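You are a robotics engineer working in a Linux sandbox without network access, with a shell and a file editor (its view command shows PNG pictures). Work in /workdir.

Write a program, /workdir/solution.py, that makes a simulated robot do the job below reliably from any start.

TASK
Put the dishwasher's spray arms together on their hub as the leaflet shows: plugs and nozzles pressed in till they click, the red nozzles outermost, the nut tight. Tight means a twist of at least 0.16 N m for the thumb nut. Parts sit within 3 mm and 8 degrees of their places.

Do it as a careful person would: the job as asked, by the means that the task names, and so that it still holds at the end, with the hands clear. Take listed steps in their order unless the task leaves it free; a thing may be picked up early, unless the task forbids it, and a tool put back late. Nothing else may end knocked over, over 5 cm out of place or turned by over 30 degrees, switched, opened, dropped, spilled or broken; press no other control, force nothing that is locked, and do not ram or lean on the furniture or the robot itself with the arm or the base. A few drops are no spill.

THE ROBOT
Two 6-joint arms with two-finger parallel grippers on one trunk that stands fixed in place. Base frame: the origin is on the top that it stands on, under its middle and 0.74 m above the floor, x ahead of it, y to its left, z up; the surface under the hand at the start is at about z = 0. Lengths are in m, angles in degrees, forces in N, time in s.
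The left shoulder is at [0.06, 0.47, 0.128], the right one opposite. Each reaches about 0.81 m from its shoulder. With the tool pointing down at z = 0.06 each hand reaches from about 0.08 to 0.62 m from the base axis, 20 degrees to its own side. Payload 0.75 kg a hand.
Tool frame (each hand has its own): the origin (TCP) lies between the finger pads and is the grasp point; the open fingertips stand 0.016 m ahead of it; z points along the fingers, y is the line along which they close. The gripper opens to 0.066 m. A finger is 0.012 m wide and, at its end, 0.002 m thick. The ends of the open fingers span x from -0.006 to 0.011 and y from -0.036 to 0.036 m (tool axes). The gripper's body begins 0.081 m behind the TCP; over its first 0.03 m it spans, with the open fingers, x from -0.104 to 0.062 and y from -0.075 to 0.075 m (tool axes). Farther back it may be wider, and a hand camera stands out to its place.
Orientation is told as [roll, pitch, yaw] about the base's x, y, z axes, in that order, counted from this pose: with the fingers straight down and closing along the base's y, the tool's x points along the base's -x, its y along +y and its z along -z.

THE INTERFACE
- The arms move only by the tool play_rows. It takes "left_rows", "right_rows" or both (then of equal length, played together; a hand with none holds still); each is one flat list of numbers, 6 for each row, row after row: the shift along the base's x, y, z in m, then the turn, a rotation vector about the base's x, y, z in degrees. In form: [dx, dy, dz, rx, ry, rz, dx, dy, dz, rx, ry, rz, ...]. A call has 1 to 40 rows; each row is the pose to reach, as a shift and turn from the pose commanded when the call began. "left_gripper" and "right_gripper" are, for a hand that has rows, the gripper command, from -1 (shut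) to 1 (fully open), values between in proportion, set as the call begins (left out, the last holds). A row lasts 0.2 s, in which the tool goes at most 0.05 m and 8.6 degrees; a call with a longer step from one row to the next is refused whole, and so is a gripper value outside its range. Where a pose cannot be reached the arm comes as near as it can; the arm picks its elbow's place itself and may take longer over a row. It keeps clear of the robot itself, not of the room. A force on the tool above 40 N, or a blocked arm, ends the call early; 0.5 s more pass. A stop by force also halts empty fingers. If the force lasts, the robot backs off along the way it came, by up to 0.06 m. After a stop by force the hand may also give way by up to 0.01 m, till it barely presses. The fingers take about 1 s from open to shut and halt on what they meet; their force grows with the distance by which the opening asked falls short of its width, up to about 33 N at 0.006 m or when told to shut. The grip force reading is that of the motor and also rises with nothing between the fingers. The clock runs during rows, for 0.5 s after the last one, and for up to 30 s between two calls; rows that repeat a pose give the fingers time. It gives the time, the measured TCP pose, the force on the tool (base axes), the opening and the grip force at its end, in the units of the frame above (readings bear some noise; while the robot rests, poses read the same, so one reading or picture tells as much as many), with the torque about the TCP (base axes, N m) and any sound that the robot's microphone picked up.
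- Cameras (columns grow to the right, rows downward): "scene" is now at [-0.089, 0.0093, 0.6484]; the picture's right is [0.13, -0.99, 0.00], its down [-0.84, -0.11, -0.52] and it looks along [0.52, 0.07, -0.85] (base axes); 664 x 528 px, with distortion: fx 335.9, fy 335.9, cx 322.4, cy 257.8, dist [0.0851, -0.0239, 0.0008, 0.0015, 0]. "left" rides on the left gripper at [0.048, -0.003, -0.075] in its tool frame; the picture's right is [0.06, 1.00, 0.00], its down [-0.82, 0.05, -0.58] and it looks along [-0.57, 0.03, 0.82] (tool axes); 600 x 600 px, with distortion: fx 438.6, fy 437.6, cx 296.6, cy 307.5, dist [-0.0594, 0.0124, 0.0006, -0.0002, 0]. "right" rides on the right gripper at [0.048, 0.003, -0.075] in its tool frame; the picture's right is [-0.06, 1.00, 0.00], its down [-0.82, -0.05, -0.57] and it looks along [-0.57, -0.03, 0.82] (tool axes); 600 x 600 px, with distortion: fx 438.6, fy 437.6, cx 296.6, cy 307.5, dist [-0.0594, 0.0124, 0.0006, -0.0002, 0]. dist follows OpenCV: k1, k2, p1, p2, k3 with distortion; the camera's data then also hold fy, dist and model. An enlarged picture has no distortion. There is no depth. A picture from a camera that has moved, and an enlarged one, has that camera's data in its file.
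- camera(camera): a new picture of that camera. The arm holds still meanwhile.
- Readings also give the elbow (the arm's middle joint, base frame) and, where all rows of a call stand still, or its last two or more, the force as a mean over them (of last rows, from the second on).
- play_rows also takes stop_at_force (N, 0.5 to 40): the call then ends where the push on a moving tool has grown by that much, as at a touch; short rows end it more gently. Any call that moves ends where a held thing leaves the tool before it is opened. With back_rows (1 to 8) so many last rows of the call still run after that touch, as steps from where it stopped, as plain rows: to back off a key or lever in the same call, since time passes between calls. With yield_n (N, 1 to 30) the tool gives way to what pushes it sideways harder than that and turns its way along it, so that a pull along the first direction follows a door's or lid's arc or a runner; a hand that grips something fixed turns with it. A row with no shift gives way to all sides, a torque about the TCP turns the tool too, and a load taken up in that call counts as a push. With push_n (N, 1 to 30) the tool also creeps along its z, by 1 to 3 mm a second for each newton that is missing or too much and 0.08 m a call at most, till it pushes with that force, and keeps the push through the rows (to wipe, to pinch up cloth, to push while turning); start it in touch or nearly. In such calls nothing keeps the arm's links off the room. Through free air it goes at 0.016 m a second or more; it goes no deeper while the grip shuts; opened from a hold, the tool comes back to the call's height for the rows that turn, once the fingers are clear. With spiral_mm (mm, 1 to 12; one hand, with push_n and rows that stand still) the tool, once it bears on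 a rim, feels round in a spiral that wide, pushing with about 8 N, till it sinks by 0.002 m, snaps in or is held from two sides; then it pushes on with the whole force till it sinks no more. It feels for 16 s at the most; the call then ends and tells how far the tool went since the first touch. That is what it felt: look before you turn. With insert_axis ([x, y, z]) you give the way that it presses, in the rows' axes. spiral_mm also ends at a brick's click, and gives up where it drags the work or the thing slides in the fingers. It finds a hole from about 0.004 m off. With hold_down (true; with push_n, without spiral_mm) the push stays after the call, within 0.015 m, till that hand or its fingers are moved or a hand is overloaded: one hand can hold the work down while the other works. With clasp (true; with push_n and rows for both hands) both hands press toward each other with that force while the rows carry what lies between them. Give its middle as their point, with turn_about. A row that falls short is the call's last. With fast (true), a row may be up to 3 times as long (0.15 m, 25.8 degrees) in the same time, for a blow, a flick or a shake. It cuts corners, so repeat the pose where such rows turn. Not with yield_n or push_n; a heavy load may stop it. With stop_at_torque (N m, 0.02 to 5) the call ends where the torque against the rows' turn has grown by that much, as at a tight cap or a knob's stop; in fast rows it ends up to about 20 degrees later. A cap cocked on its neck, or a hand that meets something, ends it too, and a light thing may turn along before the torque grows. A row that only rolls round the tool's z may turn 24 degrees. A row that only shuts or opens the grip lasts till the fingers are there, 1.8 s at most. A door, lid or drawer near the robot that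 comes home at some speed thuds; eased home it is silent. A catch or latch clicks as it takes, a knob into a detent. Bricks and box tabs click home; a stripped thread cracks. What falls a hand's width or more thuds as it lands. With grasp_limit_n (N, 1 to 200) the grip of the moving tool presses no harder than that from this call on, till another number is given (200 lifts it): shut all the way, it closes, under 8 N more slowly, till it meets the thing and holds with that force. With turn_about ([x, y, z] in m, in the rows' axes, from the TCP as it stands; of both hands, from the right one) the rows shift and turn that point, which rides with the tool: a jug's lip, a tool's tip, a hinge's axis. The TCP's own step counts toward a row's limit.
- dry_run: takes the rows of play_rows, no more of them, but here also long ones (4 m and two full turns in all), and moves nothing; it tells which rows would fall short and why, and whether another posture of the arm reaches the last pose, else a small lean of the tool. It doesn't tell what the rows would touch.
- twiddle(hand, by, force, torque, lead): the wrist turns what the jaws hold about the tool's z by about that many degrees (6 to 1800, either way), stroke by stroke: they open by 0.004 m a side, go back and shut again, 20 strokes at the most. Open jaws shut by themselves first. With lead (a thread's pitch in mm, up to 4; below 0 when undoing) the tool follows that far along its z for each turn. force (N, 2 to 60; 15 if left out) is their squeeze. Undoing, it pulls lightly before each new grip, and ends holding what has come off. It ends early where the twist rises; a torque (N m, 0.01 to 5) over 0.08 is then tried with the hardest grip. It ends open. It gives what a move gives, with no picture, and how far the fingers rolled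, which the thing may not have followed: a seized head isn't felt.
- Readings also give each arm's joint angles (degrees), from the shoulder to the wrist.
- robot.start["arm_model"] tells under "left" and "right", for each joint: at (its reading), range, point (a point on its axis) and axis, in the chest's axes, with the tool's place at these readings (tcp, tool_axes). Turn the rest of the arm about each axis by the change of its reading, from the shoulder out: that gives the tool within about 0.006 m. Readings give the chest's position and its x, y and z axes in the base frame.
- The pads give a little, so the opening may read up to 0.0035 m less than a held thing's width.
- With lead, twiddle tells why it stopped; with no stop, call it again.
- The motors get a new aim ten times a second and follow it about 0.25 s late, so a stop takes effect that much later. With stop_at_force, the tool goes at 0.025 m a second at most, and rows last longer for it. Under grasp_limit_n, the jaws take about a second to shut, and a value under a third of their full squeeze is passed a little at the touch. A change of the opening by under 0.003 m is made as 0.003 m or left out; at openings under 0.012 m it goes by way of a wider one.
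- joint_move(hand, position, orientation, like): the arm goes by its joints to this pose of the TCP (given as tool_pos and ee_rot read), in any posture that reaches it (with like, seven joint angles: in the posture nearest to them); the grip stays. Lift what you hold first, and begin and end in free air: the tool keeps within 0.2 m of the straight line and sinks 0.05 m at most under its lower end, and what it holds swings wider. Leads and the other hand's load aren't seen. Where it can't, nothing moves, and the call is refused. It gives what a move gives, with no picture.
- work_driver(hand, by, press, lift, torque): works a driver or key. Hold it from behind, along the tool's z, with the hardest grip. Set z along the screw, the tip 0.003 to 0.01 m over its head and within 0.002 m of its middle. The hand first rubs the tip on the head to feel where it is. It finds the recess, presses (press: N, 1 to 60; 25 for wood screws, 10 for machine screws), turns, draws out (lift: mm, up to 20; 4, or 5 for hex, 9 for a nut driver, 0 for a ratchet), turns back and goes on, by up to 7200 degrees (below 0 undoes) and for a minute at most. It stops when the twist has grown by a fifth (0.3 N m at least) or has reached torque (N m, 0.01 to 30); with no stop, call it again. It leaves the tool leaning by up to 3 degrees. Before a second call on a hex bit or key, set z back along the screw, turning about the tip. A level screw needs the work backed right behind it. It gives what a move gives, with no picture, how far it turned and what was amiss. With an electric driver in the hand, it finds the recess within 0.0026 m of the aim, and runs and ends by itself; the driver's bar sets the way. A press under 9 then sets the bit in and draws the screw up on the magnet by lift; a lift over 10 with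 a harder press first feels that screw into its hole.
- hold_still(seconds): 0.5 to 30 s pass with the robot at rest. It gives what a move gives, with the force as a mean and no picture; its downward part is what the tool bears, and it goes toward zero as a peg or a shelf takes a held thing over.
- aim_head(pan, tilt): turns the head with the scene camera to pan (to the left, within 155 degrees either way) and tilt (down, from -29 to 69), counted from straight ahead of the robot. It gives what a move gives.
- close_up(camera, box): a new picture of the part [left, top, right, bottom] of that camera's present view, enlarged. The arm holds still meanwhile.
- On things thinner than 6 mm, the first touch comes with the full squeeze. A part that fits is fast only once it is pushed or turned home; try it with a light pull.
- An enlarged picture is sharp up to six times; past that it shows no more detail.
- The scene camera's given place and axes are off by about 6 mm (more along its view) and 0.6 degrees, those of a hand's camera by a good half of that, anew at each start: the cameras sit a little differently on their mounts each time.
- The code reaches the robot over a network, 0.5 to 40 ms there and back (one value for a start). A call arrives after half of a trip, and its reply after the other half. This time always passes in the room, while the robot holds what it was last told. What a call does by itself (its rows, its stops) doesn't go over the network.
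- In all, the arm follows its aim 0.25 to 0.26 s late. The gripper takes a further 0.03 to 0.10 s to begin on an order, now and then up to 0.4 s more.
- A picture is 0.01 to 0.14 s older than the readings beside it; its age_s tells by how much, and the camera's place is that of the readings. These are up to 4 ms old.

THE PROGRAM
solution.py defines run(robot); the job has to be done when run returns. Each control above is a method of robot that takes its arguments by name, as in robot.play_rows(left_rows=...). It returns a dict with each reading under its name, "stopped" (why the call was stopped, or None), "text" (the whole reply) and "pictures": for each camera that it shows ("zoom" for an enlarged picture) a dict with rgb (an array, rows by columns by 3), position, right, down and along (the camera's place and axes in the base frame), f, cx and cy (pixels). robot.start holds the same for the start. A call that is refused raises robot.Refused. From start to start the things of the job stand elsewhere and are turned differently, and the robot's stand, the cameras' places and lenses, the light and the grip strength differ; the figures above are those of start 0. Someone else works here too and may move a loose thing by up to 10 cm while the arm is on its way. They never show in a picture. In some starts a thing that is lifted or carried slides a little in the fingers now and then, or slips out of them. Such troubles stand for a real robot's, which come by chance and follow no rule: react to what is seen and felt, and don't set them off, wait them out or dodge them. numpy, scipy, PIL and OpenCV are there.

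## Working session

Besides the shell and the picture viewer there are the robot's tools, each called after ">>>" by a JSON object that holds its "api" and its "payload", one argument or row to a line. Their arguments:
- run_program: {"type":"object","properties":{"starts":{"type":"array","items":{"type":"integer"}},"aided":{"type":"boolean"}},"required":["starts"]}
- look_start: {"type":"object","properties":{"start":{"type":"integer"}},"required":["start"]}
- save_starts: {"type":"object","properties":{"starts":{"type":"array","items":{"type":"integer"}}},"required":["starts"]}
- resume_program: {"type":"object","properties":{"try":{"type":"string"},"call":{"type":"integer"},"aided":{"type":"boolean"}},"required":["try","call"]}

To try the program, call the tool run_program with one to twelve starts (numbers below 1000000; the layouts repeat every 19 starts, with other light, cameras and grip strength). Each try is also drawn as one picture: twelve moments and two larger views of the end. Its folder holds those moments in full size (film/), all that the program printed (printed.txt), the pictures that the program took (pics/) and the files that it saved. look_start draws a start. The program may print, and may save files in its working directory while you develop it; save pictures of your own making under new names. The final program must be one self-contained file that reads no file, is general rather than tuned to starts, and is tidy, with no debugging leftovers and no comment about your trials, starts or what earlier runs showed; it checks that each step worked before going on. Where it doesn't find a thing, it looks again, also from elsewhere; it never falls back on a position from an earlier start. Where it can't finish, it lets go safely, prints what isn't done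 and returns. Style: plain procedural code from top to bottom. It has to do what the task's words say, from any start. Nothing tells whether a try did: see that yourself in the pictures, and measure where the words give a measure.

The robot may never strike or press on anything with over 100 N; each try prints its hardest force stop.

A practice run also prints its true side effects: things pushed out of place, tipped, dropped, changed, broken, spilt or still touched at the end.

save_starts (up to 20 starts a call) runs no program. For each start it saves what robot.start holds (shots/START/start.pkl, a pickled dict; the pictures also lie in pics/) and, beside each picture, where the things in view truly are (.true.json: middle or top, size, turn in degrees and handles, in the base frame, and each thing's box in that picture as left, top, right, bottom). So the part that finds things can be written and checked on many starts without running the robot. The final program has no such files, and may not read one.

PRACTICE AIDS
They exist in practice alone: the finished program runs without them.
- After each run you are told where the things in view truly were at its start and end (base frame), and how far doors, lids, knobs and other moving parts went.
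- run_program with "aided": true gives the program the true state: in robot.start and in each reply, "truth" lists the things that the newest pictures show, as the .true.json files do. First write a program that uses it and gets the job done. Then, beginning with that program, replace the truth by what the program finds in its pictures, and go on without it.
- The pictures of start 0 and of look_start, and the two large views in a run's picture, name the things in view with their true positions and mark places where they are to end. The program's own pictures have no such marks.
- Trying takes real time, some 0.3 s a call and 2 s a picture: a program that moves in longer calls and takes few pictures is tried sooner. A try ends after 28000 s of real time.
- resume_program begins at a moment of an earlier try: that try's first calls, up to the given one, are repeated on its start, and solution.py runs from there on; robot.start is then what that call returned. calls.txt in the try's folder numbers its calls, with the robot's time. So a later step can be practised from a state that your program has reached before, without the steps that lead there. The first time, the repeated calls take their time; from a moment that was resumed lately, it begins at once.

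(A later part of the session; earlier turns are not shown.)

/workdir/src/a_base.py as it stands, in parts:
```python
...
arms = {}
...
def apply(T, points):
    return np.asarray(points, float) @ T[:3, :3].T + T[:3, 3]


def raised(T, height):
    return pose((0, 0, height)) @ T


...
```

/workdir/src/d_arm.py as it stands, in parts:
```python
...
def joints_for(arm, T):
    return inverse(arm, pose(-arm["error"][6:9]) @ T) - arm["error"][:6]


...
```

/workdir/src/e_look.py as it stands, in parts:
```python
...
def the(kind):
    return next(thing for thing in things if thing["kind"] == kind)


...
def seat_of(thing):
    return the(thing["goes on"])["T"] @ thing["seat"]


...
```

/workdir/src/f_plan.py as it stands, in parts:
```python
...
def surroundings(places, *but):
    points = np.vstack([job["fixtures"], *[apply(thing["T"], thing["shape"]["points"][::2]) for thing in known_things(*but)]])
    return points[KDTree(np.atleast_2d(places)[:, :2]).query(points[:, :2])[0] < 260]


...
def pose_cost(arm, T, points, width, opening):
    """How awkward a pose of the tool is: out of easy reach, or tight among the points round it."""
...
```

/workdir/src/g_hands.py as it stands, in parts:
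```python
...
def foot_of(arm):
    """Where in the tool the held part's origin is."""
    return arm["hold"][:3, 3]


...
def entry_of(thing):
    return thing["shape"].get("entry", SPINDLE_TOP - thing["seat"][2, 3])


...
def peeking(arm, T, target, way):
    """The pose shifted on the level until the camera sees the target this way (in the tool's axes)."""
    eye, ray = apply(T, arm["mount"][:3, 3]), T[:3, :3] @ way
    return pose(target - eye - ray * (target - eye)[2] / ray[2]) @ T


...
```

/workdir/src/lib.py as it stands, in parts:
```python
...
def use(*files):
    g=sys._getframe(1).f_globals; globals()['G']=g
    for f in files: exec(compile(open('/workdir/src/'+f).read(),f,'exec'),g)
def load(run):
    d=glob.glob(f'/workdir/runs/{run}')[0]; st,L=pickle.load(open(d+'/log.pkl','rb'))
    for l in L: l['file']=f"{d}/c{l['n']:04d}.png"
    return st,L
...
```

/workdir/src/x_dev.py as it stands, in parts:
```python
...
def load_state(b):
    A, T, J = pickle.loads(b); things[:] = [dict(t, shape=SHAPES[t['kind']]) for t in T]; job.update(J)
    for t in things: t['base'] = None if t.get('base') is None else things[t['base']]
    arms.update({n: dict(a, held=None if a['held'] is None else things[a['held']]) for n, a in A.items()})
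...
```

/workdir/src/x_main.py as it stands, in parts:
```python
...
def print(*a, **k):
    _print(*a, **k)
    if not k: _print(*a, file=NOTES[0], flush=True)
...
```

```bash
cd /workdir/src; cat h_job.py x_dev.py x_main.py; cat lib.py; cat t20.py t18.py t19.py
```

```text
# ---------------------------------------------------------------- the job

TRIES = 8
STROKE = 160
SNUG, TIGHT = 0.09, 0.25


def place_for_hub(hub):
    """The nearest place to slide the hub to where both hands work on it with ease."""
    here = hub["T"][:3, 3]
    points = surroundings(here, *[thing for thing in things if thing["base"] or thing is hub])
    points = points[points[:, 2] < 40, :2]
    least = min(norm(points - here[:2], axis=1).min() - 1, 85)
    best = (np.inf, here)
    for place in [here * [1, 1, 0], *grid((250, -160), (340, 100), 10)]:
        way = np.linspace(here[:2], place[:2], 8)
        reach = {name: norm(place[:2] - arm["shoulder"][:2]) for name, arm in arms.items()}
        cost = max(reach["right"] - 485, 0) + max(reach["left"] - 560, 0) + 0.15 * norm(place - here)
        if cost < best[0] and norm(points - way[:, None], axis=2).min() > least:
            best = (cost, place)
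    return best[1]


def spindle_grips(arm, hub, way):
    """Grips low on the bare spindle, each with its cost for dragging the hub this way."""
    low = max([49] + [thing["T"][2, 3] + thing["shape"]["height"] for thing in things if thing["base"] is hub])
    points = surroundings(hub["T"][:3, 3] + way, hub)
    for yaw in range(0, 360, 15) if low < 112 else ():
        for lean in (15, 25, 35):
            T = tool_pose(hub["T"][:3, 3] + [0, 0, low + 14], yaw, lean) @ pose((0, 0, 6))
            cost = sum(pose_cost(arm, pose(shift) @ T, points, 14, 40) for shift in (0 * way, way))
            yield cost + 8 * (1 - (T[:3, 1] @ way / norm(way)) ** 2), arm, T


def centre_hub():
    """If the hub stands awkwardly, take it by its spindle and drag it to a better place."""
    hub = the("hub")
    place = place_for_hub(hub)
    way = (place - hub["T"][:3, 3]) * [1, 1, 0]
    free = [arm for arm in arms.values() if arm["calibrated"] and not arm["held"] and norm(way) > 15]
    options = [option for arm in free for option in spindle_grips(arm, hub, way) if option[0] < 2 * NO_ROOM]
    if not options:
        return
    _, arm, grip = min(options, key=lambda option: option[0])
    hold = inv(grip) @ hub["T"]
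    make_room_for(arm)
    travel(arm, raised(grip, 175 - apply(grip, TIP)[2]), opening=FULL_OPENING)
    spot(look(arm), hub, 20)
    move(arm, hub["T"] @ inv(hold), stride=25, opening=40)
    set_fingers(arm, 0)
    note("spindle", arm["name"], arm["width"], way)
    if not 9 < arm["width"] < 17:
        raise Trouble("the fingers did not close on the spindle")
    goal, hold, drag = tool_at(arm), inv(tool_at(arm)) @ hub["T"], np.zeros(3)
    for _ in range(8):
        way = (place - (tool_at(arm) @ hold)[:3, 3]) * [1, 1, 0]
        if norm(way) < 8:
            break
        step = way * min(0.8, 60 / norm(way))
        path = [joints_for(arm, T) for T in between(arm, goal, pose(step) @ goal, 6)]
        drags = np.linspace(drag, 3 * way / norm(way), len(path))
        drive(arm, path, push=drags, touching=True)
        goal, drag = pose(step) @ goal, drags[-1]
    relax(arm)
    shift_thing(hub, pose(((tool_at(arm) @ hold) - hub["T"])[:3, 3] * [1, 1, 0]) @ hub["T"])
    set_fingers(arm, FULL_OPENING)
    move(arm, raised(tool_at(arm), TRAVEL_HEIGHT - apply(tool_at(arm), TIP)[2]))
    spot(look(arm), hub, 20)


def start_in(arm):
    """Start the held part in its hole or on the spindle, and see that it has not caught on a rim."""
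    thing = arm["held"]
    catches_at = thing["shape"].get("entry", SPINDLE_STEP - thing["seat"][2, 3])
    for _ in range(7):
        line_up(arm)
        hover, job["clicked"] = tool_at(arm), False
        dip(arm, height_over_seat(thing) - catches_at + rocking(thing) + 4, 0, foot_of(arm))
        dip(arm, 4 if "entry" in thing["shape"] else 8, 3, foot_of(arm))
        if job["clicked"]:
            return
        view = look(arm)
        if "head" in thing["shape"]:
            if in_hole(view, thing):
                return
        else:
            if "boss" not in thing["shape"]:
                follow(view, the(thing["goes on"]))
            note("started", (inv(seat_of(thing)) @ thing["T"])[:3, 3], catches_at)
            if height_over_seat(thing) < catches_at - (4 if "entry" in thing["shape"] else 7):
                return
        move(arm, raised(hover, 6), stride=8)
    raise Trouble(f"the {thing['kind']} does not go onto its seat")


def slide_down(arm):
    """Lower the held part along the spindle to its seat, in stages that show if it hangs."""
    thing = arm["held"]
    goal = seat_of(thing) @ inv(arm["hold"])
    for stage in (*range(int(height_over_seat(thing)) - 22, 5, -22), 0):
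        path = [joints_for(arm, T) for T in between(arm, tool_at(arm), raised(goal, stage), 10)]
        bear_down(arm, path, 3) if stage == 0 else drive(arm, path, touching=True)
        check_grip(arm)
        note("stage", stage, (tool_at(arm) - goal)[:3, 3])
        if (tool_at(arm) - goal)[2, 3] > stage + 7:
            raise Trouble(f"the {thing['kind']} hangs on the spindle")


def check_seat(arm, thing):
    travel(arm, viewpoint(arm, middle_of(thing), 20, 0, 0, 15), opening=FULL_OPENING)
    if abs(inspect(arm, thing)) > 4:
        raise Trouble(f"the {thing['kind']} is not down on its seat")


def press_home(arm, thing):
    """Check a plug or nozzle. If it has not clicked home yet, press on its head with the shut fingers."""
    def head():
        return pose(apply(thing["T"], [0, 0, thing["shape"]["height"]]))

    points = surroundings(middle_of(thing), thing)
    ways = [tool_pose((0, 0, 0), yaw, lean) @ pose((-4 * np.sign(lean), 0, 0)) for yaw in range(0, 360, 15) for lean in (0, 12, 24)]
    way = min(ways, key=lambda way: pose_cost(arm, head() @ way, points, 0, 0) + seat_cost(thing, head(), way))
    travel(arm, raised(head() @ way, 25), opening=40)
    if inspect(arm, thing) < 2.8 and job["clicked"]:
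        return
    move(arm, raised(head() @ way, 12), opening=0)
    settle(arm, head() @ way, 0.7, gap=4)
    dip(arm, 4 + rocking(thing), 3)
    press(arm, 36)
    move(arm, raised(head() @ way, 25), stride=15, opening=40)
    if inspect(arm, thing) > (2.8 if job["clicked"] else 1.8):
        raise Trouble(f"the {thing['kind']} did not click home")


def tighten(arm, nut):
    """Screw the nut down stroke by stroke: quickly while it is far from its seat, then feeling for the twist."""
    def upright_over_nut():
        T = pose(nut["T"][:3, 3] + [0, 0, 4.5 + TIP[2]], DOWN)
        return T @ pose(axes=turn(z=joints_for(arm, T)[5] - arm["q"][5]))

    travel(arm, raised(upright_over_nut(), 35), opening=46)
    inspect(arm, nut)
    move(arm, raised(upright_over_nut(), 10), stride=15)
    free, twist, snug_steps = [], 0, 0
    for _ in range(14):
        roll(arm, arm["q"][5] - STROKE)
        left = inspect(arm, nut, follow)
        settle(arm, upright_over_nut(), 0.7, np.zeros(3))
        set_fingers(arm, 0)
        if not 29 < arm["width"] < 36:
            raise Trouble("the fingers did not close on the nut")
        dip(arm, 0.5, 2)
        while arm["q"][5] > 2 - STROKE and twist < TIGHT and snug_steps < 12:
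            felt = roll(arm, min(3 if twist > SNUG else 12 if left < 3.5 else 110, arm["q"][5] + STROKE))
            free += [felt] if len(free) < 5 else []
            twist = felt - min(np.median(free), 0.15)
            snug_steps = snug_steps + 1 if twist > SNUG else 0
            if twist > 0.06 or left > 3.5: note("twist", arm["q"][5], felt, twist, arm["width"])
        set_fingers(arm, 46)
        if twist >= TIGHT or snug_steps >= 12:
            break
    move(arm, raised(tool_at(arm), 35), stride=12)
    if inspect(arm, nut) > 2.5 or twist < 0.2:
        raise Trouble("the nut is not tight")


def fit_part(thing):
    """Take a part from wherever it is now to the end of its step in the leaflet."""
    arm = arms[thing["hand"]]
    if thing["T"] is None:
        hunt(thing)
    if thing["T"] is None:
        thing.update(base=the(thing["goes on"]), T=seat_of(thing))
    if not thing["base"]:
        arm = arm if arm["held"] else fetch(thing)
        make_room_for(arm)
        start_in(arm)
        if "entry" not in thing["shape"]:
            slide_down(arm)
        thing["base"] = the(thing["goes on"])
        pressing = "head" in thing["shape"] and not job["clicked"] and tilt_of(tool_at(arm)) > 160
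        let_go(arm, 28 * pressing)
        move(arm, backed_off(tool_at(arm), 25), stride=12)
    make_room_for(arm)
    finish = tighten if thing["kind"] == "nut" else press_home if "head" in thing["shape"] else check_seat
    finish(arm, thing)
    thing["done"], job["clicked"] = True, False


def calibrate_next_arm():
    arm = min((arm for arm in arms.values() if not arm["calibrated"]),
              key=lambda arm: norm(arm["shoulder"] - the("hub")["T"][:3, 3]))
    make_room_for(arm)
    calibrate(arm)


def clear_hands(afresh):
    """After trouble, open empty fingers and draw both hands back. To start the step afresh,
    also put down what they hold and stop trusting that its part is on its seat."""
    for arm in arms.values():
        with suppress(Trouble):
            check_grip(arm)
        if not arm["held"] and arm["width"] < 55:
            set_fingers(arm, arm["width"] + 10)
        if arm["aim"] is None:
            take_command(arm)
        park(arm)
    for arm in arms.values():
        if arm["held"] and afresh:
            set_down(arm, rests_for(arm, arm["held"]))
            park(arm)
    for thing in things:
        if thing["base"] and not thing["done"]:
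            thing.update(T=seat_of(thing), base=None if afresh else thing["base"])


def persist(step, *arguments):
    """Do a step. When it goes wrong, clear the hands, look over the table anew and try again."""
    for attempt in range(TRIES):
        try:
            if attempt or "fixtures" not in job:
                clear_hands(afresh=attempt % 2 == 0)
                survey()
            if the("hub")["T"] is None:
                hunt(the("hub"))
            if the("hub")["T"] is None:
                raise Trouble("the hub is nowhere to be seen")
            centre_hub()
            return step(*arguments)
        except Trouble as trouble:
            print(f"Trying again, as {trouble}.")
            checkpoint("trouble")
    raise Trouble("the tries are used up")


def set_up(robot):
    job.clear()
    job.update(robot=robot, clicked=False)
    arms.update({name: set_up_arm(name, robot.start) for name in ("left", "right")})
    take_readings(robot.start)
    things[:] = [{"kind": kind, "shape": SHAPES[kind], "hand": SHAPES[kind]["zone"], "goes on": base,
                  "seat": pose((x, 0, z)), "T": None, "base": None, "done": base is None, "doubt": 8}
                 for kind, base, x, z in [("hub", None, 0, 0), *LEAFLET]]
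    robot.aim_head(pan=0, tilt=56)


def run(robot):
    set_up(robot)
    try:
        while not all(arm["calibrated"] for arm in arms.values()):
            persist(calibrate_next_arm)
            checkpoint("calibrated")
        for thing in things:
            if not thing["done"]:
                persist(fit_part, thing)
                checkpoint(thing["kind"])
    except Trouble as trouble:
        print(f"Giving up: {trouble}.")
    for _ in range(3):
        with suppress(Trouble):
            clear_hands(afresh=True)
            break
    undone = [thing["kind"] for thing in things if not thing["done"]]
    print("Not fitted: " + ", ".join(undone) if undone else "The spray arms are put together.")


# ---- development only
import pickle, time, os
np.set_printoptions(precision=2, suppress=True, linewidth=200)
NOTES = [None]
def note(*a):
    print('   ', *([f'[{job["robot"].n}]'] if NOTES[0] else []), *[round(x, 2) if isinstance(x, float) else x for x in a], file=NOTES[0], flush=True)
def dump_state():
    idx = lambda t: None if t is None else [k for k, o in enumerate(things) if o is t][0]
    return pickle.dumps(({n: dict(a, held=idx(a['held'])) for n, a in arms.items()}, [{k: idx(v) if k == 'base' else v for k, v in t.items() if k != 'shape'} for t in things], {k: v for k, v in job.items() if k != 'robot'}))
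def load_state(b):
    A, T, J = pickle.loads(b); things[:] = [dict(t, shape=SHAPES[t['kind']]) for t in T]; job.update(J)
    for t in things: t['base'] = None if t.get('base') is None else things[t['base']]
    arms.update({n: dict(a, held=None if a['held'] is None else things[a['held']]) for n, a in A.items()})
class Spy:
    def __init__(s, robot):
        s.r = robot; s.start = robot.start; s.Refused = robot.Refused; s.n = 0; s.t0 = time.time(); s.t = robot.start.get('t'); s.truth = robot.start.get('truth'); s.log = []
    def __getattr__(s, name):
        def call(**kw):
            r = getattr(s.r, name)(**kw); s.n += 1; s.t = r.get('t', s.t)
            if r.get('truth'): s.truth = r['truth']
            d = {k: v for k, v in r.items() if k != 'pictures'}
            if r.get('pictures'):
                d['pictures'] = {}
                for c, p in r['pictures'].items():
                    d['pictures'][c] = {k: v for k, v in p.items() if k != 'rgb'}
                    cv2.imwrite(f'c{s.n:04d}.png', p['rgb'][:, :, ::-1], [cv2.IMWRITE_PNG_COMPRESSION, 1])
            s.log.append(dict(n=s.n, call=name, kw=kw, reply=d, tag=job.get('tag'), state=dump_state() if r.get('pictures') else None))
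            if r.get('stopped'): print(f'  [{s.n}] STOP', r['stopped'])
            snd = [l for l in r.get('text', '').split('\n') if 'sound' in l.lower() or 'heard' in l.lower()]
            if snd: note(snd)
            return r
        return call
    def save(s):
        st = {k: v for k, v in s.start.items() if k != 'pictures'}; st['pictures'] = {c: {k: v for k, v in p.items() if k != 'rgb'} for c, p in s.start.get('pictures', {}).items()}
        pickle.dump((st, s.log), open('log.pkl', 'wb'))
        print('calls', s.n, 'sim', s.t, 'real', round(time.time() - s.t0))

def checkpoint(name):
    r = job['robot']; job['t'] = r.t; job['n'] = r.n + job.get('n0', 0); open(f'cp_{job["n"]:04d}.pkl', 'wb').write(dump_state()); note(f'== {name}: call {job["n"]} t {r.t}')
def restore(robot):
    """on a resumed try, load the checkpoint whose joint readings match"""
    import glob
    if robot.start['t'] < 1: return None
    for f in sorted(glob.glob('/workdir/runs/*/cp_*.pkl'), key=os.path.getmtime, reverse=True):
        A = pickle.load(open(f, 'rb'))[0]
        if all(np.abs(inverse(a, read_pose(robot.start, n)) - a['q']).max() < 0.25 for n, a in A.items()) and abs(pickle.load(open(f, 'rb'))[2].get('t', -9) - robot.start['t']) < 3:
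            load_state(open(f, 'rb').read()); job['robot'] = robot; job['n0'] = job['n']; print('restored', f); return os.path.basename(f)[3:-4]
    raise Exception('no checkpoint')
_run, _set_up, _print = run, set_up, print
def set_up(robot):
    if not restore(robot): _set_up(robot)
def print(*a, **k):
    _print(*a, **k)
    if not k: _print(*a, file=NOTES[0], flush=True)
def run(robot):
    robot = Spy(robot); NOTES[0] = open('notes.txt', 'w')
    try: _run(robot)
    finally: robot.save()
import glob,pickle,sys,os
def use(*files):
    g=sys._getframe(1).f_globals; globals()['G']=g
    for f in files: exec(compile(open('/workdir/src/'+f).read(),f,'exec'),g)
def load(run):
    d=glob.glob(f'/workdir/runs/{run}')[0]; st,L=pickle.load(open(d+'/log.pkl','rb'))
    for l in L: l['file']=f"{d}/c{l['n']:04d}.png"
    return st,L
def picture(l):
    import cv2
    p=dict(list(l['reply']['pictures'].values())[0]); p['rgb']=cv2.imread(l['file'])[:,:,::-1].copy(); return p
sys.path.append('/workdir/dev')
from mont import mont
def overlay(view,items,scale=1,crop=None):
    import cv2,numpy as np
    g=G
    im=cv2.resize(view['rgb'][:,:,::-1],None,fx=scale,fy=scale,interpolation=cv2.INTER_CUBIC); allu=[]
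    for it in items:
        P,U,N=g['outline'](view,*it); ok=g['sample'](view['free'],U)>0
        if not ok.any(): continue
        o,s=g['edges_across'](view,U[ok],N[ok],2); good=((s>0)&(abs(o)<1.2)).any(1); allu.append(U[ok])
        for u,k in zip(U[ok],good): cv2.circle(im,tuple(int(v) for v in np.round(((u+.5)*scale-.5)*16)),16,(0,255,0) if k else (255,0,255),-1,cv2.LINE_AA,4)
    if crop and allu:
        u=np.vstack(allu)*scale; c=(u.min(0)+u.max(0))/2; h=(u.max(0)-u.min(0)).max()/2*crop
        im=im[int(max(0,c[1]-h)):int(c[1]+h),int(max(0,c[0]-h)):int(c[0]+h)]
    return im
NAME={'spray arm hub':'hub','bearing ring':'ring','wide wash arm':'wide arm','spacer bush':'spacer','narrow rinse arm':'narrow arm','flush plug':'plug','white nozzle':'white nozzle','red nozzle':'red nozzle','thumb nut':'nut'}
def fit_dims(build,d,sig,V,spread,rounds=(6,4,3,2,2,2),minshare=0.45):
    import numpy as np
    from scipy.spatial import cKDTree
    g=G; d=np.array(d,float)+1e-3; d0=d.copy(); n=len(d); V=[[v,T] for v,T in V]
    for reach in rounds:
        sh=build(d); shs=[build(d+1e-3*e) for e in np.eye(n)]; H=np.diag(1/np.square(sig)); b=H@(d0-d); shares=[]
        for it in V:
            v=it[0]; f=g['fit'](v,sh,it[1],spread,reaches=(reach+2,reach,2)); T=it[1]=f['T']; shares.append(f['share'])
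            if f['share']<minshare: continue
            P,U,N=g['outline'](v,sh,T); ok=g['sample'](v['free'],U)>0; P,U,N=P[ok],U[ok],N[ok]; J=[]
            for s in shs:
                P2,U2,_=g['outline'](v,s,T); dist,j=cKDTree(P2).query(P); J.append(((U2[j]-U)*N).sum(1)/1e-3*(dist<0.01))
            for e in np.eye(6): J.append(((g['project'](v,g['apply'](T@g['nudge'](e*1e-3),P))-U)*N).sum(1)/1e-3)
            J=np.array(J).T; o,s=g['edges_across'](v,U,N,reach); w=max(reach/2.5,.7); votes=s*np.exp(-.5*(o/w)**2); k=votes.argmax(1); r=np.arange(len(k))
            W=J.T*votes[r,k]; A=W@J; A[n:,n:]+=np.diag(1/np.square(spread)); c=W@o[r,k]; K=A[:n,n:]@np.linalg.inv(A[n:,n:])
            H=H+A[:n,:n]-K@A[n:,:n]; b=b+c[:n]-K@c[n:]
        d=d+np.linalg.solve(H,b)*1.3; print(d,'share',np.mean(shares).round(2))
    print('sd',np.sqrt(np.diag(np.linalg.inv(H))))
    return d,V
def tracks(run):
    """(name, commanded joint path, q before, q after, log entry) for each play_rows call"""
    import numpy as np
    from scipy.spatial.transform import Rotation
    g=G; st,L=load(run); A=pickle.loads([l for l in L if l['state']][0]['state'])[0]; aim={}; out=[]; prev=st
    for l in L:
        r=l['reply']
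        if l['call']=='joint_move': aim[l['kw']['hand']]=g['pose'](1000*np.array(l['kw']['position']),Rotation.from_euler('xyz',l['kw']['orientation'],degrees=True).as_matrix()@g['DOWN'])
        if l['call']=='play_rows':
            for n in A:
                if n+'_rows' in l['kw']:
                    R=np.reshape(l['kw'][n+'_rows'],(-1,6)); Ts=[aim[n]]+[g['pose'](aim[n][:3,3]+1000*x[:3],g['turn'](*x[3:])@aim[n][:3,:3]) for x in R]
                    out.append((n,np.array([g['inverse'](A[n],T) for T in Ts]),g['inverse'](A[n],g['read_pose'](prev,n)),g['inverse'](A[n],g['read_pose'](r,n)),l,A[n]))
                    aim[n]=g['read_pose'](r,n) if r['stopped'] else Ts[-1]
        if 'left_tool_pos' in r: prev=r
    return out
import sys; sys.path.insert(0,'/workdir/src')
from lib import *
use('a_base.py','b_shapes.py','c_see.py','d_arm.py','e_look.py','f_plan.py','g_hands.py','h_job.py','x_dev.py')
import re
note=lambda *a:None
for run_ in sys.argv[1:]:
  st,L=load(run_); byn={l['n']:l for l in L}
  ns=[int(m.group(1)) for m in re.finditer(r'\[(\d+)\] started',open(glob.glob(f'/workdir/runs/{run_}')[0]+'/notes.txt').read())]
  for n in ns:
    prev=[p for p in L if p['n']<n and p['state']][-1]
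    load_state(prev['state']); arm=arms['right']; thing=arm['held']
    if not thing or 'nozzle' not in thing['kind']: continue
    class R:
        def camera(s,camera): return {'pictures':{camera:picture(prev)}}
    job['robot']=R(); v=look(arm); bar=the('narrow arm'); follow(v,bar); S=seat_of(thing); S=pose(S[:3,3],bar['T'][:3,:3])
    q0=arm['q']; f=foot_of(arm); out=[apply(inv(S)@tool_at(arm,q0),f)]
    h=out[0][2]-11.1; out.append(apply(inv(S)@tool_at(arm,dipped(arm,q0,h,f)),f))
    qs=[inverse(arm,read_pose(byn[k]['reply'],'right')) for k in (prev['n']+1,prev['n']+2)]
    print(n,int(thing['seat'][0,3]),'hover',out[0],'pred',out[1][:2],*[apply(inv(S)@tool_at(arm,q),f) for q in qs],'dq',qs[0]-q0,qs[1]-qs[0])
import sys; sys.path.insert(0,'/workdir/src')
from lib import *
use('a_base.py','b_shapes.py','c_see.py','d_arm.py','e_look.py','f_plan.py','g_hands.py','h_job.py','x_dev.py')
st,L=load(sys.argv[1]); a,b=int(sys.argv[2]),int(sys.argv[3])
for l in L:
    if a<=l['n']<=b:
        r=l['reply']; tr=r.get('truth') or []
        bar=[t for t in tr if t['name']=='narrow rinse arm']; nz=[t for t in tr if 'nozzle' in t['name'] and t['centre'][2]>0.1]
        print(l['n'],l['call'],r.get('right_tool_pos'),r.get('right_contact_force'),r.get('right_width'),r.get('heard'))
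        if l['call']=='camera':
            for t in bar+nz: print('       ',{k:v for k,v in t.items() if k!='size'})
import sys; sys.path.insert(0,'/workdir/src')
from lib import *
use('a_base.py','b_shapes.py','c_see.py','d_arm.py','e_look.py','f_plan.py','g_hands.py','h_job.py','x_dev.py')
import re
NOTES[0]=None
note=lambda *a:None
run_=sys.argv[1]
st,L=load(run_); byn={l['n']:l for l in L}
ns=[int(m.group(1)) for m in re.finditer(r'\[(\d+)\] started',open(glob.glob(f'/workdir/runs/{run_}')[0]+'/notes.txt').read())]
ims=[]
for n in ns:
    l=byn[n]; load_state(l['state']); arm=arms['right']; thing=arm['held']
    if not thing or 'nozzle' not in thing['kind']: continue
    v=past_fingers(make_view(picture(l),camera_at(arm,arm['q'])),arm)
    thing['T']=tool_at(arm)@arm['hold']
    m=fit(view_for(v,thing),thing['shape'],thing['T'],[2]*6,(12,8,5,3,2)); thing['T']=m['T']
    bar=the('narrow arm'); T0=bar['T']; s=np.sign(thing['seat'][0,3]); piv=pose((s*15.9,0,0)); res=[]
    for rock in (0,3):
        for spin in (0,-3,3):
            g=T0@piv@pose(axes=turn(y=s*rock,z=spin))@inv(piv)
            m=fit(view_for(v,bar),bar['shape'],g,[1.5,1.5,2,1,1.5,2],(20,12,8,5,3,2)); res.append((m['share'],m['count'],rock,spin,m['T']))
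    res.sort(key=lambda r:-r[0]); T=res[0][4]
    tr=[t for t in l['reply']['truth'] if t['name']=='narrow rinse arm'][0]
    prev=[p for p in L if p['n']<n and p['state']][-1]; tp=[t for t in prev['reply']['truth'] if t['name']=='narrow rinse arm'][0]
    print(n,thing['seat'][0,3].round(),'shares',np.array([r[0] for r in res]),res[0][1:4],'chg',change_of(inv(T0)@T),'rel',change_of(inv(T@pose(thing['seat'][:3,3]))@thing['T']@pose(axes=turn(z=-heading((inv(T)@thing['T'])[:3,0]))))[:5],'true',tr['yaw']-tp['yaw'],tr['tilt'], 'lean',round(180-tilt_of(tool_at(arm))),'along',abs(tool_at(arm)[:3,1]@T[:3,0]).round(2))
    ims.append(overlay(view_for(v,bar),[(bar['shape'],T)]))
mont(ims[:12],4,450)
```

```bash
cd /workdir/runs; for s in 0 1 2 3 4 5 6 7 8 9 10 11; do echo "--- start $s"; grep -E "^Trying|^Giving|^Not fitted|^The spray|== |STOP" 026_start$s/notes.txt | sed 's/^ *\[[0-9]*\] //' | grep -v "== trouble" | awk '{printf "%s | ", $0} END {print ""}' | sed 's/Trying again, as/T:/g; s/ t [0-9.]*//g'; done
```

```text
--- start 0
== calibrated: call 27 | == calibrated: call 57 | == ring: call 93 | T: the left arm did not get to where it was sent. | == wide arm: call 141 | T: the wide arm is not where it was. | T: the wide arm is not where it was. | T: the wide arm is not where it was. | == plug: call 206 | == plug: call 237 | T: the spacer hangs on the spindle. | T: the hub is not where it was. | T: the spacer hangs on the spindle. | == spacer: call 382 | == narrow arm: call 407 | == nut: call 573 | == white nozzle: call 600 | == white nozzle: call 630 | == white nozzle: call 657 | == white nozzle: call 686 | T: the narrow arm is not where it was. | T: the narrow arm is not where it was. | T: the narrow arm is not where it was. | T: the narrow arm is not where it was. | T: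 the narrow arm is not where it was. | T: the narrow arm is not where it was. | T: the narrow arm is not where it was. | T: the narrow arm is not where it was. | Giving up: the tries are used up. | Not fitted: red nozzle, red nozzle | 
--- start 1
== calibrated: call 27 | == calibrated: call 57 | == ring: call 95 | T: the left arm did not get to where it was sent. | == wide arm: call 128 | == plug: call 161 | == plug: call 197 | == spacer: call 301 | == narrow arm: call 325 | == nut: call 459 | == white nozzle: call 489 | == white nozzle: call 522 | == white nozzle: call 550 | == white nozzle: call 580 | T: the narrow arm is not where it was. | T: the narrow arm is not where it was. | == red nozzle: call 688 | T: the red nozzle is not where it was. | T: the red nozzle is not where it was. | T: the red nozzle is not where it was. | T: the red nozzle is not where it was. | T: the red nozzle is not where it was. | T: the red nozzle is not where it was. | T: the red nozzle is not where it was. | T: the red nozzle is not where it was. | Giving up: the tries are used up. | Not fitted: red nozzle | 
--- start 2
== calibrated: call 27 | == calibrated: call 61 | == ring: call 88 | == wide arm: call 116 | == plug: call 143 | == plug: call 170 | == spacer: call 195 | == narrow arm: call 220 | == nut: call 340 | == white nozzle: call 370 | == white nozzle: call 399 | == white nozzle: call 435 | == white nozzle: call 466 | == red nozzle: call 505 | == red nozzle: call 542 | The spray arms are put together. | 
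--- start 3
== calibrated: call 27 | STOP stopped in row 13 (right hand): the held thing left the tool; the commanded pose is now the measured one | T: the right arm was stopped: stopped in row 13 (right hand): the held thing left the tool; the commanded pose is now the measured one. | T: the hub is not where it was. | == calibrated: call 86 | == ring: call 120 | T: the left arm did not get to where it was sent. | T: the left arm did not get to where it was sent. | == wide arm: call 180 | == plug: call 215 | == plug: call 246 | == spacer: call 272 | T: the left arm did not get to where it was sent. | T: the left arm did not get to where it was sent. | T: the left arm did not get to where it was sent. | T: the left arm did not get to where it was sent. | T: the left arm did not get to where it was sent. | T: the left arm did not get to where it was sent. | T: the left arm did not get to where it was sent. | == narrow arm: call 421 | == nut: call 669 | == white nozzle: call 696 | == white nozzle: call 723 | == white nozzle: call 753 | == white nozzle: call 785 | T: the narrow arm is not where it was. | T: the narrow arm is not where it was. | T: the narrow arm is not where it was. | T: the narrow arm is not where it was. | T: the narrow arm is not where it was. | T: the narrow arm is not where it was. | T: the narrow arm is not where it was. | T: the narrow arm is not where it was. | Giving up: the tries are used up. | Not fitted: red nozzle, red nozzle | 
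--- start 4
== calibrated: call 27 | == calibrated: call 60 | == ring: call 90 | T: the left arm did not get to where it was sent. | T: the left arm did not get to where it was sent. | T: the left arm did not get to where it was sent. | == wide arm: call 170 | == plug: call 198 | == plug: call 230 | == spacer: call 257 | T: the left arm did not get to where it was sent. | == narrow arm: call 298 | == nut: call 459 | == white nozzle: call 485 | == white nozzle: call 515 | == white nozzle: call 562 | == white nozzle: call 593 | T: the narrow arm is not where it was. | T: the narrow arm is not where it was. | T: the narrow arm is not where it was. | == red nozzle: call 662 | T: there is no way to put the red nozzle in place as it is held. | T: there is no way to put the red nozzle in place as it is held. | == red nozzle: call 768 | The spray arms are put together. | 
--- start 5
== calibrated: call 27 | == calibrated: call 57 | T: there is no way to put the ring in place as it is held. | T: there is no way to put the ring in place as it is held. | T: there is no way to put the ring in place as it is held. | T: there is no way to put the ring in place as it is held. | T: there is no way to put the ring in place as it is held. | T: there is no way to put the ring in place as it is held. | T: there is no way to put the ring in place as it is held. | T: there is no way to put the ring in place as it is held. | Giving up: the tries are used up. | Not fitted: ring, wide arm, plug, plug, spacer, narrow arm, nut, white nozzle, white nozzle, white nozzle, white nozzle, red nozzle, red nozzle | 
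--- start 6
== calibrated: call 26 | == calibrated: call 55 | == ring: call 86 | == wide arm: call 125 | == plug: call 155 | == plug: call 184 | == spacer: call 211 | == narrow arm: call 248 | == nut: call 423 | == white nozzle: call 451 | T: the right arm did not get to where it was sent. | T: the right arm did not get to where it was sent. | == white nozzle: call 512 | == white nozzle: call 539 | == white nozzle: call 569 | T: the narrow arm is not where it was. | == red nozzle: call 623 | T: the red nozzle is not on its seat. | == red nozzle: call 716 | The spray arms are put together. | 
--- start 7
== calibrated: call 27 | == calibrated: call 58 | == ring: call 88 | T: the wide arm cannot be made out between the fingers. | T: the left arm did not get to where it was sent. | T: the wide arm cannot be made out between the fingers. | T: the wide arm cannot be made out between the fingers. | == wide arm: call 215 | == plug: call 247 | == plug: call 279 | == spacer: call 309 | T: the left arm did not get to where it was sent. | T: the hub is not where it was. | T: the left arm did not get to where it was sent. | T: the left arm did not get to where it was sent. | T: the left arm did not get to where it was sent. | == narrow arm: call 424 | == nut: call 542 | == white nozzle: call 568 | == white nozzle: call 597 | == white nozzle: call 647 | == white nozzle: call 676 | == red nozzle: call 703 | STOP stopped in row 5 (right hand): the force on the tool passed its limit at 40 N (the readings are from after the stop); the commanded pose is now the measured one | T: the right arm was stopped: stopped in row 5 (right hand): the force on the tool passed its limit at 40 N (the readings are from after the stop); the commanded pose is now the measured one. | STOP stopped in row 5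 (right hand): the force on the tool passed its limit at 41 N (the readings are from after the stop); the commanded pose is now the measured one | T: the right arm was stopped: stopped in row 5 (right hand): the force on the tool passed its limit at 41 N (the readings are from after the stop); the commanded pose is now the measured one. | STOP stopped in row 6 (right hand): the force on the tool passed its limit at 44 N (the readings are from after the stop); the commanded pose is now the measured one | T: the right arm was stopped: stopped in row 6 (right hand): the force on the tool passed its limit at 44 N (the readings are from after the stop); the commanded pose is now the measured one. | STOP stopped in row 5 (right hand): the force on the tool passed its limit at 43 N (the readings are from after the stop); the commanded pose is now the measured one | T: the right arm was stopped: stopped in row 5 (right hand): the force on the tool passed its limit at 43 N (the readings are from after the stop); the commanded pose is now the measured one. | STOP stopped in row 4 (right hand): the force on the tool passed its limit at 42 N (the readings are from after the stop); the commanded pose is now the measured one | T: the right arm was stopped: stopped in row 4 (right hand): the force on the tool passed its limit at 42 N (the readings are from after the stop); the commanded pose is now the measured one. | STOP stopped in row 6 (right hand): the force on the tool passed its limit at 40 N (the readings are from after the stop); the commanded pose is now the measured one | T: the right arm was stopped: stopped in row 6 (right hand): the force on the tool passed its limit at 40 N (the readings are from after the stop); the commanded pose is now the measured one. | STOP stopped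 in row 4 (right hand): the force on the tool passed its limit at 43 N (the readings are from after the stop); the commanded pose is now the measured one | T: the right arm was stopped: stopped in row 4 (right hand): the force on the tool passed its limit at 43 N (the readings are from after the stop); the commanded pose is now the measured one. | STOP stopped in row 4 (right hand): the force on the tool passed its limit at 43 N (the readings are from after the stop); the commanded pose is now the measured one | T: the right arm was stopped: stopped in row 4 (right hand): the force on the tool passed its limit at 43 N (the readings are from after the stop); the commanded pose is now the measured one. | Giving up: the tries are used up. | Not fitted: red nozzle | 
--- start 8
== calibrated: call 27 | T: the hub is not where it was. | == calibrated: call 64 | == ring: call 96 | T: the left arm did not get to where it was sent. | T: the left arm did not get to where it was sent. | T: the left arm did not get to where it was sent. | T: the left arm did not get to where it was sent. | T: the left arm did not get to where it was sent. | T: the left arm did not get to where it was sent. | T: the left arm did not get to where it was sent. | T: the left arm did not get to where it was sent. | Giving up: the tries are used up. | Not fitted: wide arm, plug, plug, spacer, narrow arm, nut, white nozzle, white nozzle, white nozzle, white nozzle, red nozzle, red nozzle | 
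--- start 9
== calibrated: call 27 | == calibrated: call 57 | == ring: call 88 | T: the left arm did not get to where it was sent. | T: the left arm did not get to where it was sent. | T: the left arm did not get to where it was sent. | T: the left arm did not get to where it was sent. | T: the left arm did not get to where it was sent. | == wide arm: call 211 | == plug: call 241 | == plug: call 274 | == spacer: call 299 | T: the left arm did not get to where it was sent. | == narrow arm: call 332 | == nut: call 480 | == white nozzle: call 507 | == white nozzle: call 535 | == white nozzle: call 577 | == white nozzle: call 613 | T: the narrow arm is not where it was. | T: the red nozzle is not on its seat. | T: the narrow arm is not where it was. | T: the red nozzle does not go onto its seat. | T: the narrow arm is not where it was. | T: the red nozzle could not be lined up. | T: the narrow arm is not where it was. | T: the narrow arm is not where it was. | Giving up: the tries are used up. | Not fitted: red nozzle, red nozzle | 
--- start 10
== calibrated: call 27 | == calibrated: call 56 | == ring: call 82 | T: the left arm did not get to where it was sent. | T: the left arm did not get to where it was sent. | == wide arm: call 143 | == plug: call 171 | == plug: call 197 | == spacer: call 221 | T: the left arm did not get to where it was sent. | == narrow arm: call 273 | == nut: call 388 | == white nozzle: call 416 | == white nozzle: call 447 | == white nozzle: call 475 | == white nozzle: call 513 | == red nozzle: call 546 | == red nozzle: call 601 | The spray arms are put together. | 
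--- start 11
== calibrated: call 27 | == calibrated: call 60 | == ring: call 91 | T: the left arm did not get to where it was sent. | T: the left arm did not get to where it was sent. | T: the left arm did not get to where it was sent. | T: the left arm did not get to where it was sent. | T: the left arm did not get to where it was sent. | == wide arm: call 204 | == plug: call 234 | == plug: call 263 | == spacer: call 293 | T: the left arm did not get to where it was sent. | T: the left arm did not get to where it was sent. | T: the narrow arm is not where it was. | T: the left arm did not get to where it was sent. | T: the left arm did not get to where it was sent. | T: the hub is not where it was. | == narrow arm: call 421 | T: the nut does not go onto its seat. | == nut: call 623 | == white nozzle: call 654 | == white nozzle: call 686 | == white nozzle: call 714 | == white nozzle: call 747 | T: the narrow arm is not where it was. | T: the narrow arm is not where it was. | T: the narrow arm is not where it was. | T: the narrow arm is not where it was. | T: the narrow arm is not where it was. | == red nozzle: call 896 | T: the right arm did not get to where it was sent. | T: the right arm did not get to where it was sent. | T: the right arm did not get to where it was sent. | T: the right arm did not get to where it was sent. | T: the right arm did not get to where it was sent. | T: the right arm did not get to where it was sent. | T: the right arm did not get to where it was sent. | T: the right arm did not get to where it was sent. | Giving up: the tries are used up. | Not fitted: red nozzle | 
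```

```bash
cd /workdir/src; cat > t22.py <<'EOF'
import sys; sys.path.insert(0,'/workdir/src')
from lib import *
use('a_base.py','b_shapes.py','c_see.py','d_arm.py','e_look.py','f_plan.py','g_hands.py','h_job.py','x_dev.py')
note=lambda *a:None
for s in range(12):
  st,L=load(f'026_start{s}'); seen=set()
  for l in L:
    if not l['state']: continue
    load_state(l['state'])
    for arm in arms.values():
      thing=arm['held']
      if not thing: continue
      key=(thing['kind'],int(thing['seat'][0,3]))
      if key in seen: continue
      seen.add(key)
      base, entry, hides_base = the(thing["goes on"]), entry_of(thing), "boss" in thing["shape"]
      def tool_over_seat(height): return raised(seat_of(thing), entry + height) @ inv(arm["hold"])
      ways = [(-0.3, 0.5, 1), (-0.3, -0.5, 1)] if hides_base else [(-0.2, 0, 1), (-0.3, 0, 1)]
      peeks = [peeking(arm, tool_over_seat(26), apply(tool_over_seat(0), foot_of(arm)), way) for way in ways]
      points = surroundings(base["T"][:3, 3], thing)
      c=[pose_cost(arm, T, points, 0, 0) for T in peeks]
      if max(c)>12: print(s,l['n'],key,arm['name'],the('hub')['T'][:2,3].round(),np.round(c,1),'seat',joints_for(arm,tool_over_seat(0)).round(),*[joints_for(arm,T).round() for T in peeks])
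EOF
python3 t22.py
```

```text
0 103 ('wide arm', 0) left [239.   3.] [inf 0.5] seat [68. 33. 53. -1. 95. 46.] [ 71.  53.  13.  -1. 116.  49.] [62. 23. 65. -1. 93. 40.]
0 216 ('plug', -118) right [241.   5.] [inf inf] seat [-76.  38.  55.  -9.  95. -63.] [-74.  42.  44.  -9. 103. -62.] [-75.  40.  48.  -9. 101. -62.]
0 248 ('spacer', 0) left [241.   5.] [inf inf] seat [67. 32. 55. -0. 94.  5.] [ 67.  40.  36.  -0. 105.   5.] [ 67.  36.  44.  -0. 101.   5.]
0 392 ('narrow arm', 0) left [240.   3.] [inf 0.5] seat [68. 33. 54. -1. 94. 50.] [ 71.  54.  13.  -1. 115.  53.] [62. 23. 67. -1. 92. 45.]
0 418 ('nut', 0) right [239.   4.] [inf inf] seat [-68.  32.  55.   1.  94.   4.] [-68.  40.  35.   1. 105.   4.] [-68.  36.  44.   1. 102.   4.]
0 611 ('white nozzle', -48) right [240.   4.] [inf 1.7] seat [-73.  33.  55.   2.  95.   1.] [-73.  41.  37.   2. 105.   1.] [-73.  36.  46.   2. 102.   1.]
0 668 ('white nozzle', -84) right [240.   4.] [inf 1.7] seat [-77.  33.  55.   2.  95.  -5.] [-77.  40.  38.   2. 105.  -4.] [-77.  36.  46.   2. 101.  -5.]
1 107 ('wide arm', 0) left [271. -38.] [inf 0.5] seat [69. 33. 53. -8. 85. 37.] [ 74.  53.  12. -10. 107.  39.] [63. 25. 63. -7. 83. 31.]
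1 171 ('plug', -117) right [271. -38.] [inf 1.1] seat [-78.  36.  60.   3.  85. -17.] [-78.  41.  46.   3.  93. -16.] [-78.  37.  53.   3.  90. -16.]
1 209 ('spacer', 0) left [271. -38.] [inf 1.4] seat [66. 32. 57.  1. 81. -8.] [66. 37. 43.  1. 90. -8.] [66. 33. 50.  1. 87. -8.]
1 312 ('narrow arm', 0) left [271. -38.] [inf 0.6] seat [70. 34. 53. -9. 85. 41.] [ 74.  53.  12. -10. 107.  42.] [64. 25. 64. -8. 83. 36.]
1 501 ('white nozzle', -48) right [271. -38.] [inf 1.5] seat [-71.  32.  57.   3.  92.  -9.] [-70.  39.  41.   3. 102.  -8.] [-71.  34.  48.   3.  99.  -8.]
1 591 ('red nozzle', 119) right [271. -38.] [inf 1.5] seat [-52.  32.  58.   4.  92.  11.] [-52.  39.  41.   4. 102.  11.] [-52.  34.  48.   4.  99.  11.]
2 99 ('wide arm', 0) left [266. -32.] [inf 0.6] seat [71. 31. 57. -7. 82. 42.] [ 76.  53.  12.  -8. 105.  43.] [66. 21. 68. -7. 80. 37.]
2 205 ('narrow arm', 0) left [266. -33.] [inf 0.6] seat [71. 32. 56. -8. 82. 43.] [ 76.  53.  12.  -9. 105.  44.] [66. 22. 67. -7. 80. 38.]
3 132 ('wide arm', 0) left [247. -22.] [inf 1.1] seat [70. 36. 47.  0. 96. 41.] [ 74.  54.  12.   1. 115.  45.] [63. 29. 55.  0. 96. 35.]
3 284 ('narrow arm', 0) left [248. -22.] [inf 1.1] seat [70. 37. 47.  0. 96. 42.] [ 74.  54.  12.   0. 115.  46.] [64. 29. 55.  0. 96. 36.]
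4 102 ('wide arm', 0) left [280. -35.] [inf 0.6] seat [70. 34. 52. -9. 84. 37.] [ 75.  53.  12. -10. 105.  39.] [64. 26. 61. -8. 83. 31.]
4 241 ('spacer', 0) left [280. -35.] [inf 2.1] seat [ 66.  34.  54.   4.  82. -25.] [ 66.  40.  38.   3.  92. -24.] [ 65.  36.  45.   4.  88. -25.]
4 269 ('narrow arm', 0) left [280. -35.] [inf 0.6] seat [70. 35. 51. -9. 84. 40.] [ 75.  54.  12. -10. 105.  41.] [64. 26. 61. -8. 82. 34.]
4 525 ('white nozzle', 83) right [280. -36.] [inf 1.2] seat [-54.  30.  60.   1.  92.   3.] [-54.  37.  44.   1. 102.   4.] [-53.  33.  51.   1.  99.   4.]
4 572 ('white nozzle', -84) right [280. -36.] [inf 1.4] seat [-73.  32.  58.   1.  92. -15.] [-72.  38.  42.   1. 101. -15.] [-72.  34.  49.   1.  98. -15.]
4 603 ('red nozzle', 120) right [280. -36.] [inf 1.5] seat [-50.  31.  58.   1.  93.   7.] [-50.  38.  41.   1. 103.   7.] [-49.  34.  48.   1. 100.   7.]
4 610 ('red nozzle', 119) right [277. -31.] [inf 1.2] seat [-51.  30.  60.   2.  90.   6.] [-51.  36.  45.   2. 100.   6.] [-50.  32.  51.   2.  97.   6.]
4 673 ('red nozzle', -120) right [277. -31.] [inf 6.8] seat [-86.   5. 116.  74.  21.  92.] [-93.  -9. 127.  69.  28.  93.] [-91.  -6. 124.  68.  27.  95.]
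6 96 ('wide arm', 0) left [281. -43.] [inf 0.5] seat [71. 33. 53. -7. 81. 40.] [ 76.  53.  12.  -8. 103.  42.] [66. 24. 64. -6. 79. 35.]
6 196 ('spacer', 0) left [281. -43.] [inf 1.4] seat [68. 31. 57.  3. 77. -8.] [68. 36. 43.  3. 85. -8.] [68. 32. 50.  3. 83. -8.]
6 223 ('narrow arm', 0) left [282. -43.] [inf 0.5] seat [71. 33. 53. -6. 81. 40.] [ 76.  53.  12.  -7. 103.  42.] [66. 24. 64. -5. 79. 35.]
6 434 ('white nozzle', 47) right [281. -43.] [inf inf] seat [-59.  33.  56.  -1. 101.   2.] [-58.  43.  33.  -1. 113.   2.] [-58.  38.  43.  -1. 109.   2.]
6 463 ('white nozzle', -48) right [281. -43.] [inf inf] seat [-69.  38.  48.  -3. 105.  -9.] [-68.  54.  12.  -3. 125.  -9.] [-69.  44.  31.  -3. 116.  -9.]
6 633 ('red nozzle', -120) right [277. -40.] [inf inf] seat [ -94.   77.   12.  -89. -143.   95.] [-89.  62.  37.  80. 135. -99.] [ -89.   61.   39.   79.  134. -101.]
7 98 ('wide arm', 0) left [262. -34.] [inf 0.5] seat [71. 33. 52. -3. 85. 38.] [ 75.  52.  12.  -4. 106.  39.] [65. 23. 65. -2. 82. 33.]
7 290 ('spacer', 0) left [263. -34.] [inf 1.4] seat [69. 31. 56.  3. 79.  3.] [68. 36. 43.  4. 88.  2.] [68. 32. 50.  3. 85.  3.]
7 322 ('narrow arm', 0) left [263. -34.] [inf 0.5] seat [71. 33. 53. -2. 83. 35.] [ 75.  53.  12.  -3. 105.  36.] [65. 23. 64. -1. 81. 30.]
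7 609 ('white nozzle', 84) right [262. -35.] [inf inf] seat [-55.  33.  56.  -2. 104.   6.] [-55.  46.  27.  -1. 119.   6.] [-55.  40.  39.  -2. 114.   6.]
7 623 ('white nozzle', 83) right [262. -35.] [inf inf] seat [-54.  34.  54.  -3. 105.   6.] [-54.  49.  22.  -2. 122.   7.] [-54.  41.  37.  -2. 115.   7.]
8 108 ('wide arm', 0) left [210. -13.] [inf 0.6] seat [71. 31. 56.  3. 92. 59.] [ 74.  53.  12.   3. 114.  62.] [66. 20. 70.  3. 90. 54.]
9 101 ('wide arm', 0) left [267. -30.] [inf 0.4] seat [70. 32. 55. -7. 87. 35.] [ 75.  52.  13.  -8. 110.  36.] [64. 23. 65. -6. 85. 29.]
9 312 ('narrow arm', 0) left [268. -30.] [inf 0.5] seat [70. 33. 54. -8. 87. 38.] [ 75.  53.  13.  -9. 110.  39.] [64. 23. 65. -7. 86. 32.]
9 545 ('white nozzle', 84) right [267. -30.] [inf inf] seat [-55.  35.  52.  -4. 104.   2.] [-55.  50.  20.  -4. 121.   3.] [-55.  41.  36.  -4. 114.   3.]
10 94 ('wide arm', 0) left [252. -52.] [inf 0.8] seat [ 74.  39.  44. -14.  90.  43.] [ 78.  55.  12. -15. 107.  44.] [ 69.  27.  60. -14.  85.  38.]
10 208 ('spacer', 0) left [253. -52.] [inf inf] seat [72. 35. 51. -8. 83.  7.] [71. 41. 35. -8. 93.  6.] [72. 37. 44. -8. 89.  6.]
10 234 ('narrow arm', 0) left [253. -53.] [inf 0.9] seat [ 74.  38.  46. -14.  88.  38.] [ 78.  55.  12. -15. 106.  39.] [ 69.  28.  58. -13.  85.  33.]
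10 399 ('white nozzle', 47) right [253. -52.] [inf 1.8] seat [-61.  32.  58.   2.  98.  -1.] [-60.  41.  37.   2. 110.  -0.] [-60.  36.  46.   2. 107.  -0.]
11 103 ('wide arm', 0) left [283. -34.] [inf 0.8] seat [69. 37. 46. -7. 87. 43.] [ 73.  54.  12.  -8. 105.  45.] [63. 26. 60. -7. 83. 38.]
11 275 ('spacer', 0) left [284. -34.] [inf 1.8] seat [67. 34. 52. -1. 81.  8.] [66. 40. 38. -1. 90.  8.] [66. 35. 46. -1. 86.  8.]
11 305 ('narrow arm', 0) left [284. -34.] [inf 0.8] seat [69. 37. 47. -7. 86. 41.] [ 73.  54.  12.  -8. 105.  42.] [63. 27. 59. -6. 83. 35.]
11 482 ('nut', 1) right [283. -33.] [inf 1.3] seat [-63.  28.  61.   3.  93.   4.] [-63.  36.  43.   3. 103.   4.] [-63.  32.  50.   3. 100.   4.]
11 696 ('white nozzle', 84) right [283. -34.] [inf 1.4] seat [-53.  31.  60.   3.  92.  14.] [-53.  38.  44.   3. 102.  14.] [-53.  34.  51.   3.  99.  14.]
11 725 ('white nozzle', -84) right [283. -34.] [inf 1.3] seat [-72.  32.  58.   3.  92.  -7.] [-72.  38.  43.   3. 101.  -6.] [-72.  34.  50.   3.  98.  -6.]
11 758 ('red nozzle', 120) right [283. -34.] [inf 1.4] seat [-49.  31.  59.   4.  93.  16.] [-50.  37.  43.   4. 102.  16.] [-49.  33.  50.   4.  99.  16.]
11 876 ('red nozzle', 119) right [286. -34.] [inf inf] seat [-50.  39.  46.   5. 106.  13.] [-50.  54.  12.   5. 125.  14.] [-50.  47.  26.   5. 118.  14.]
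```

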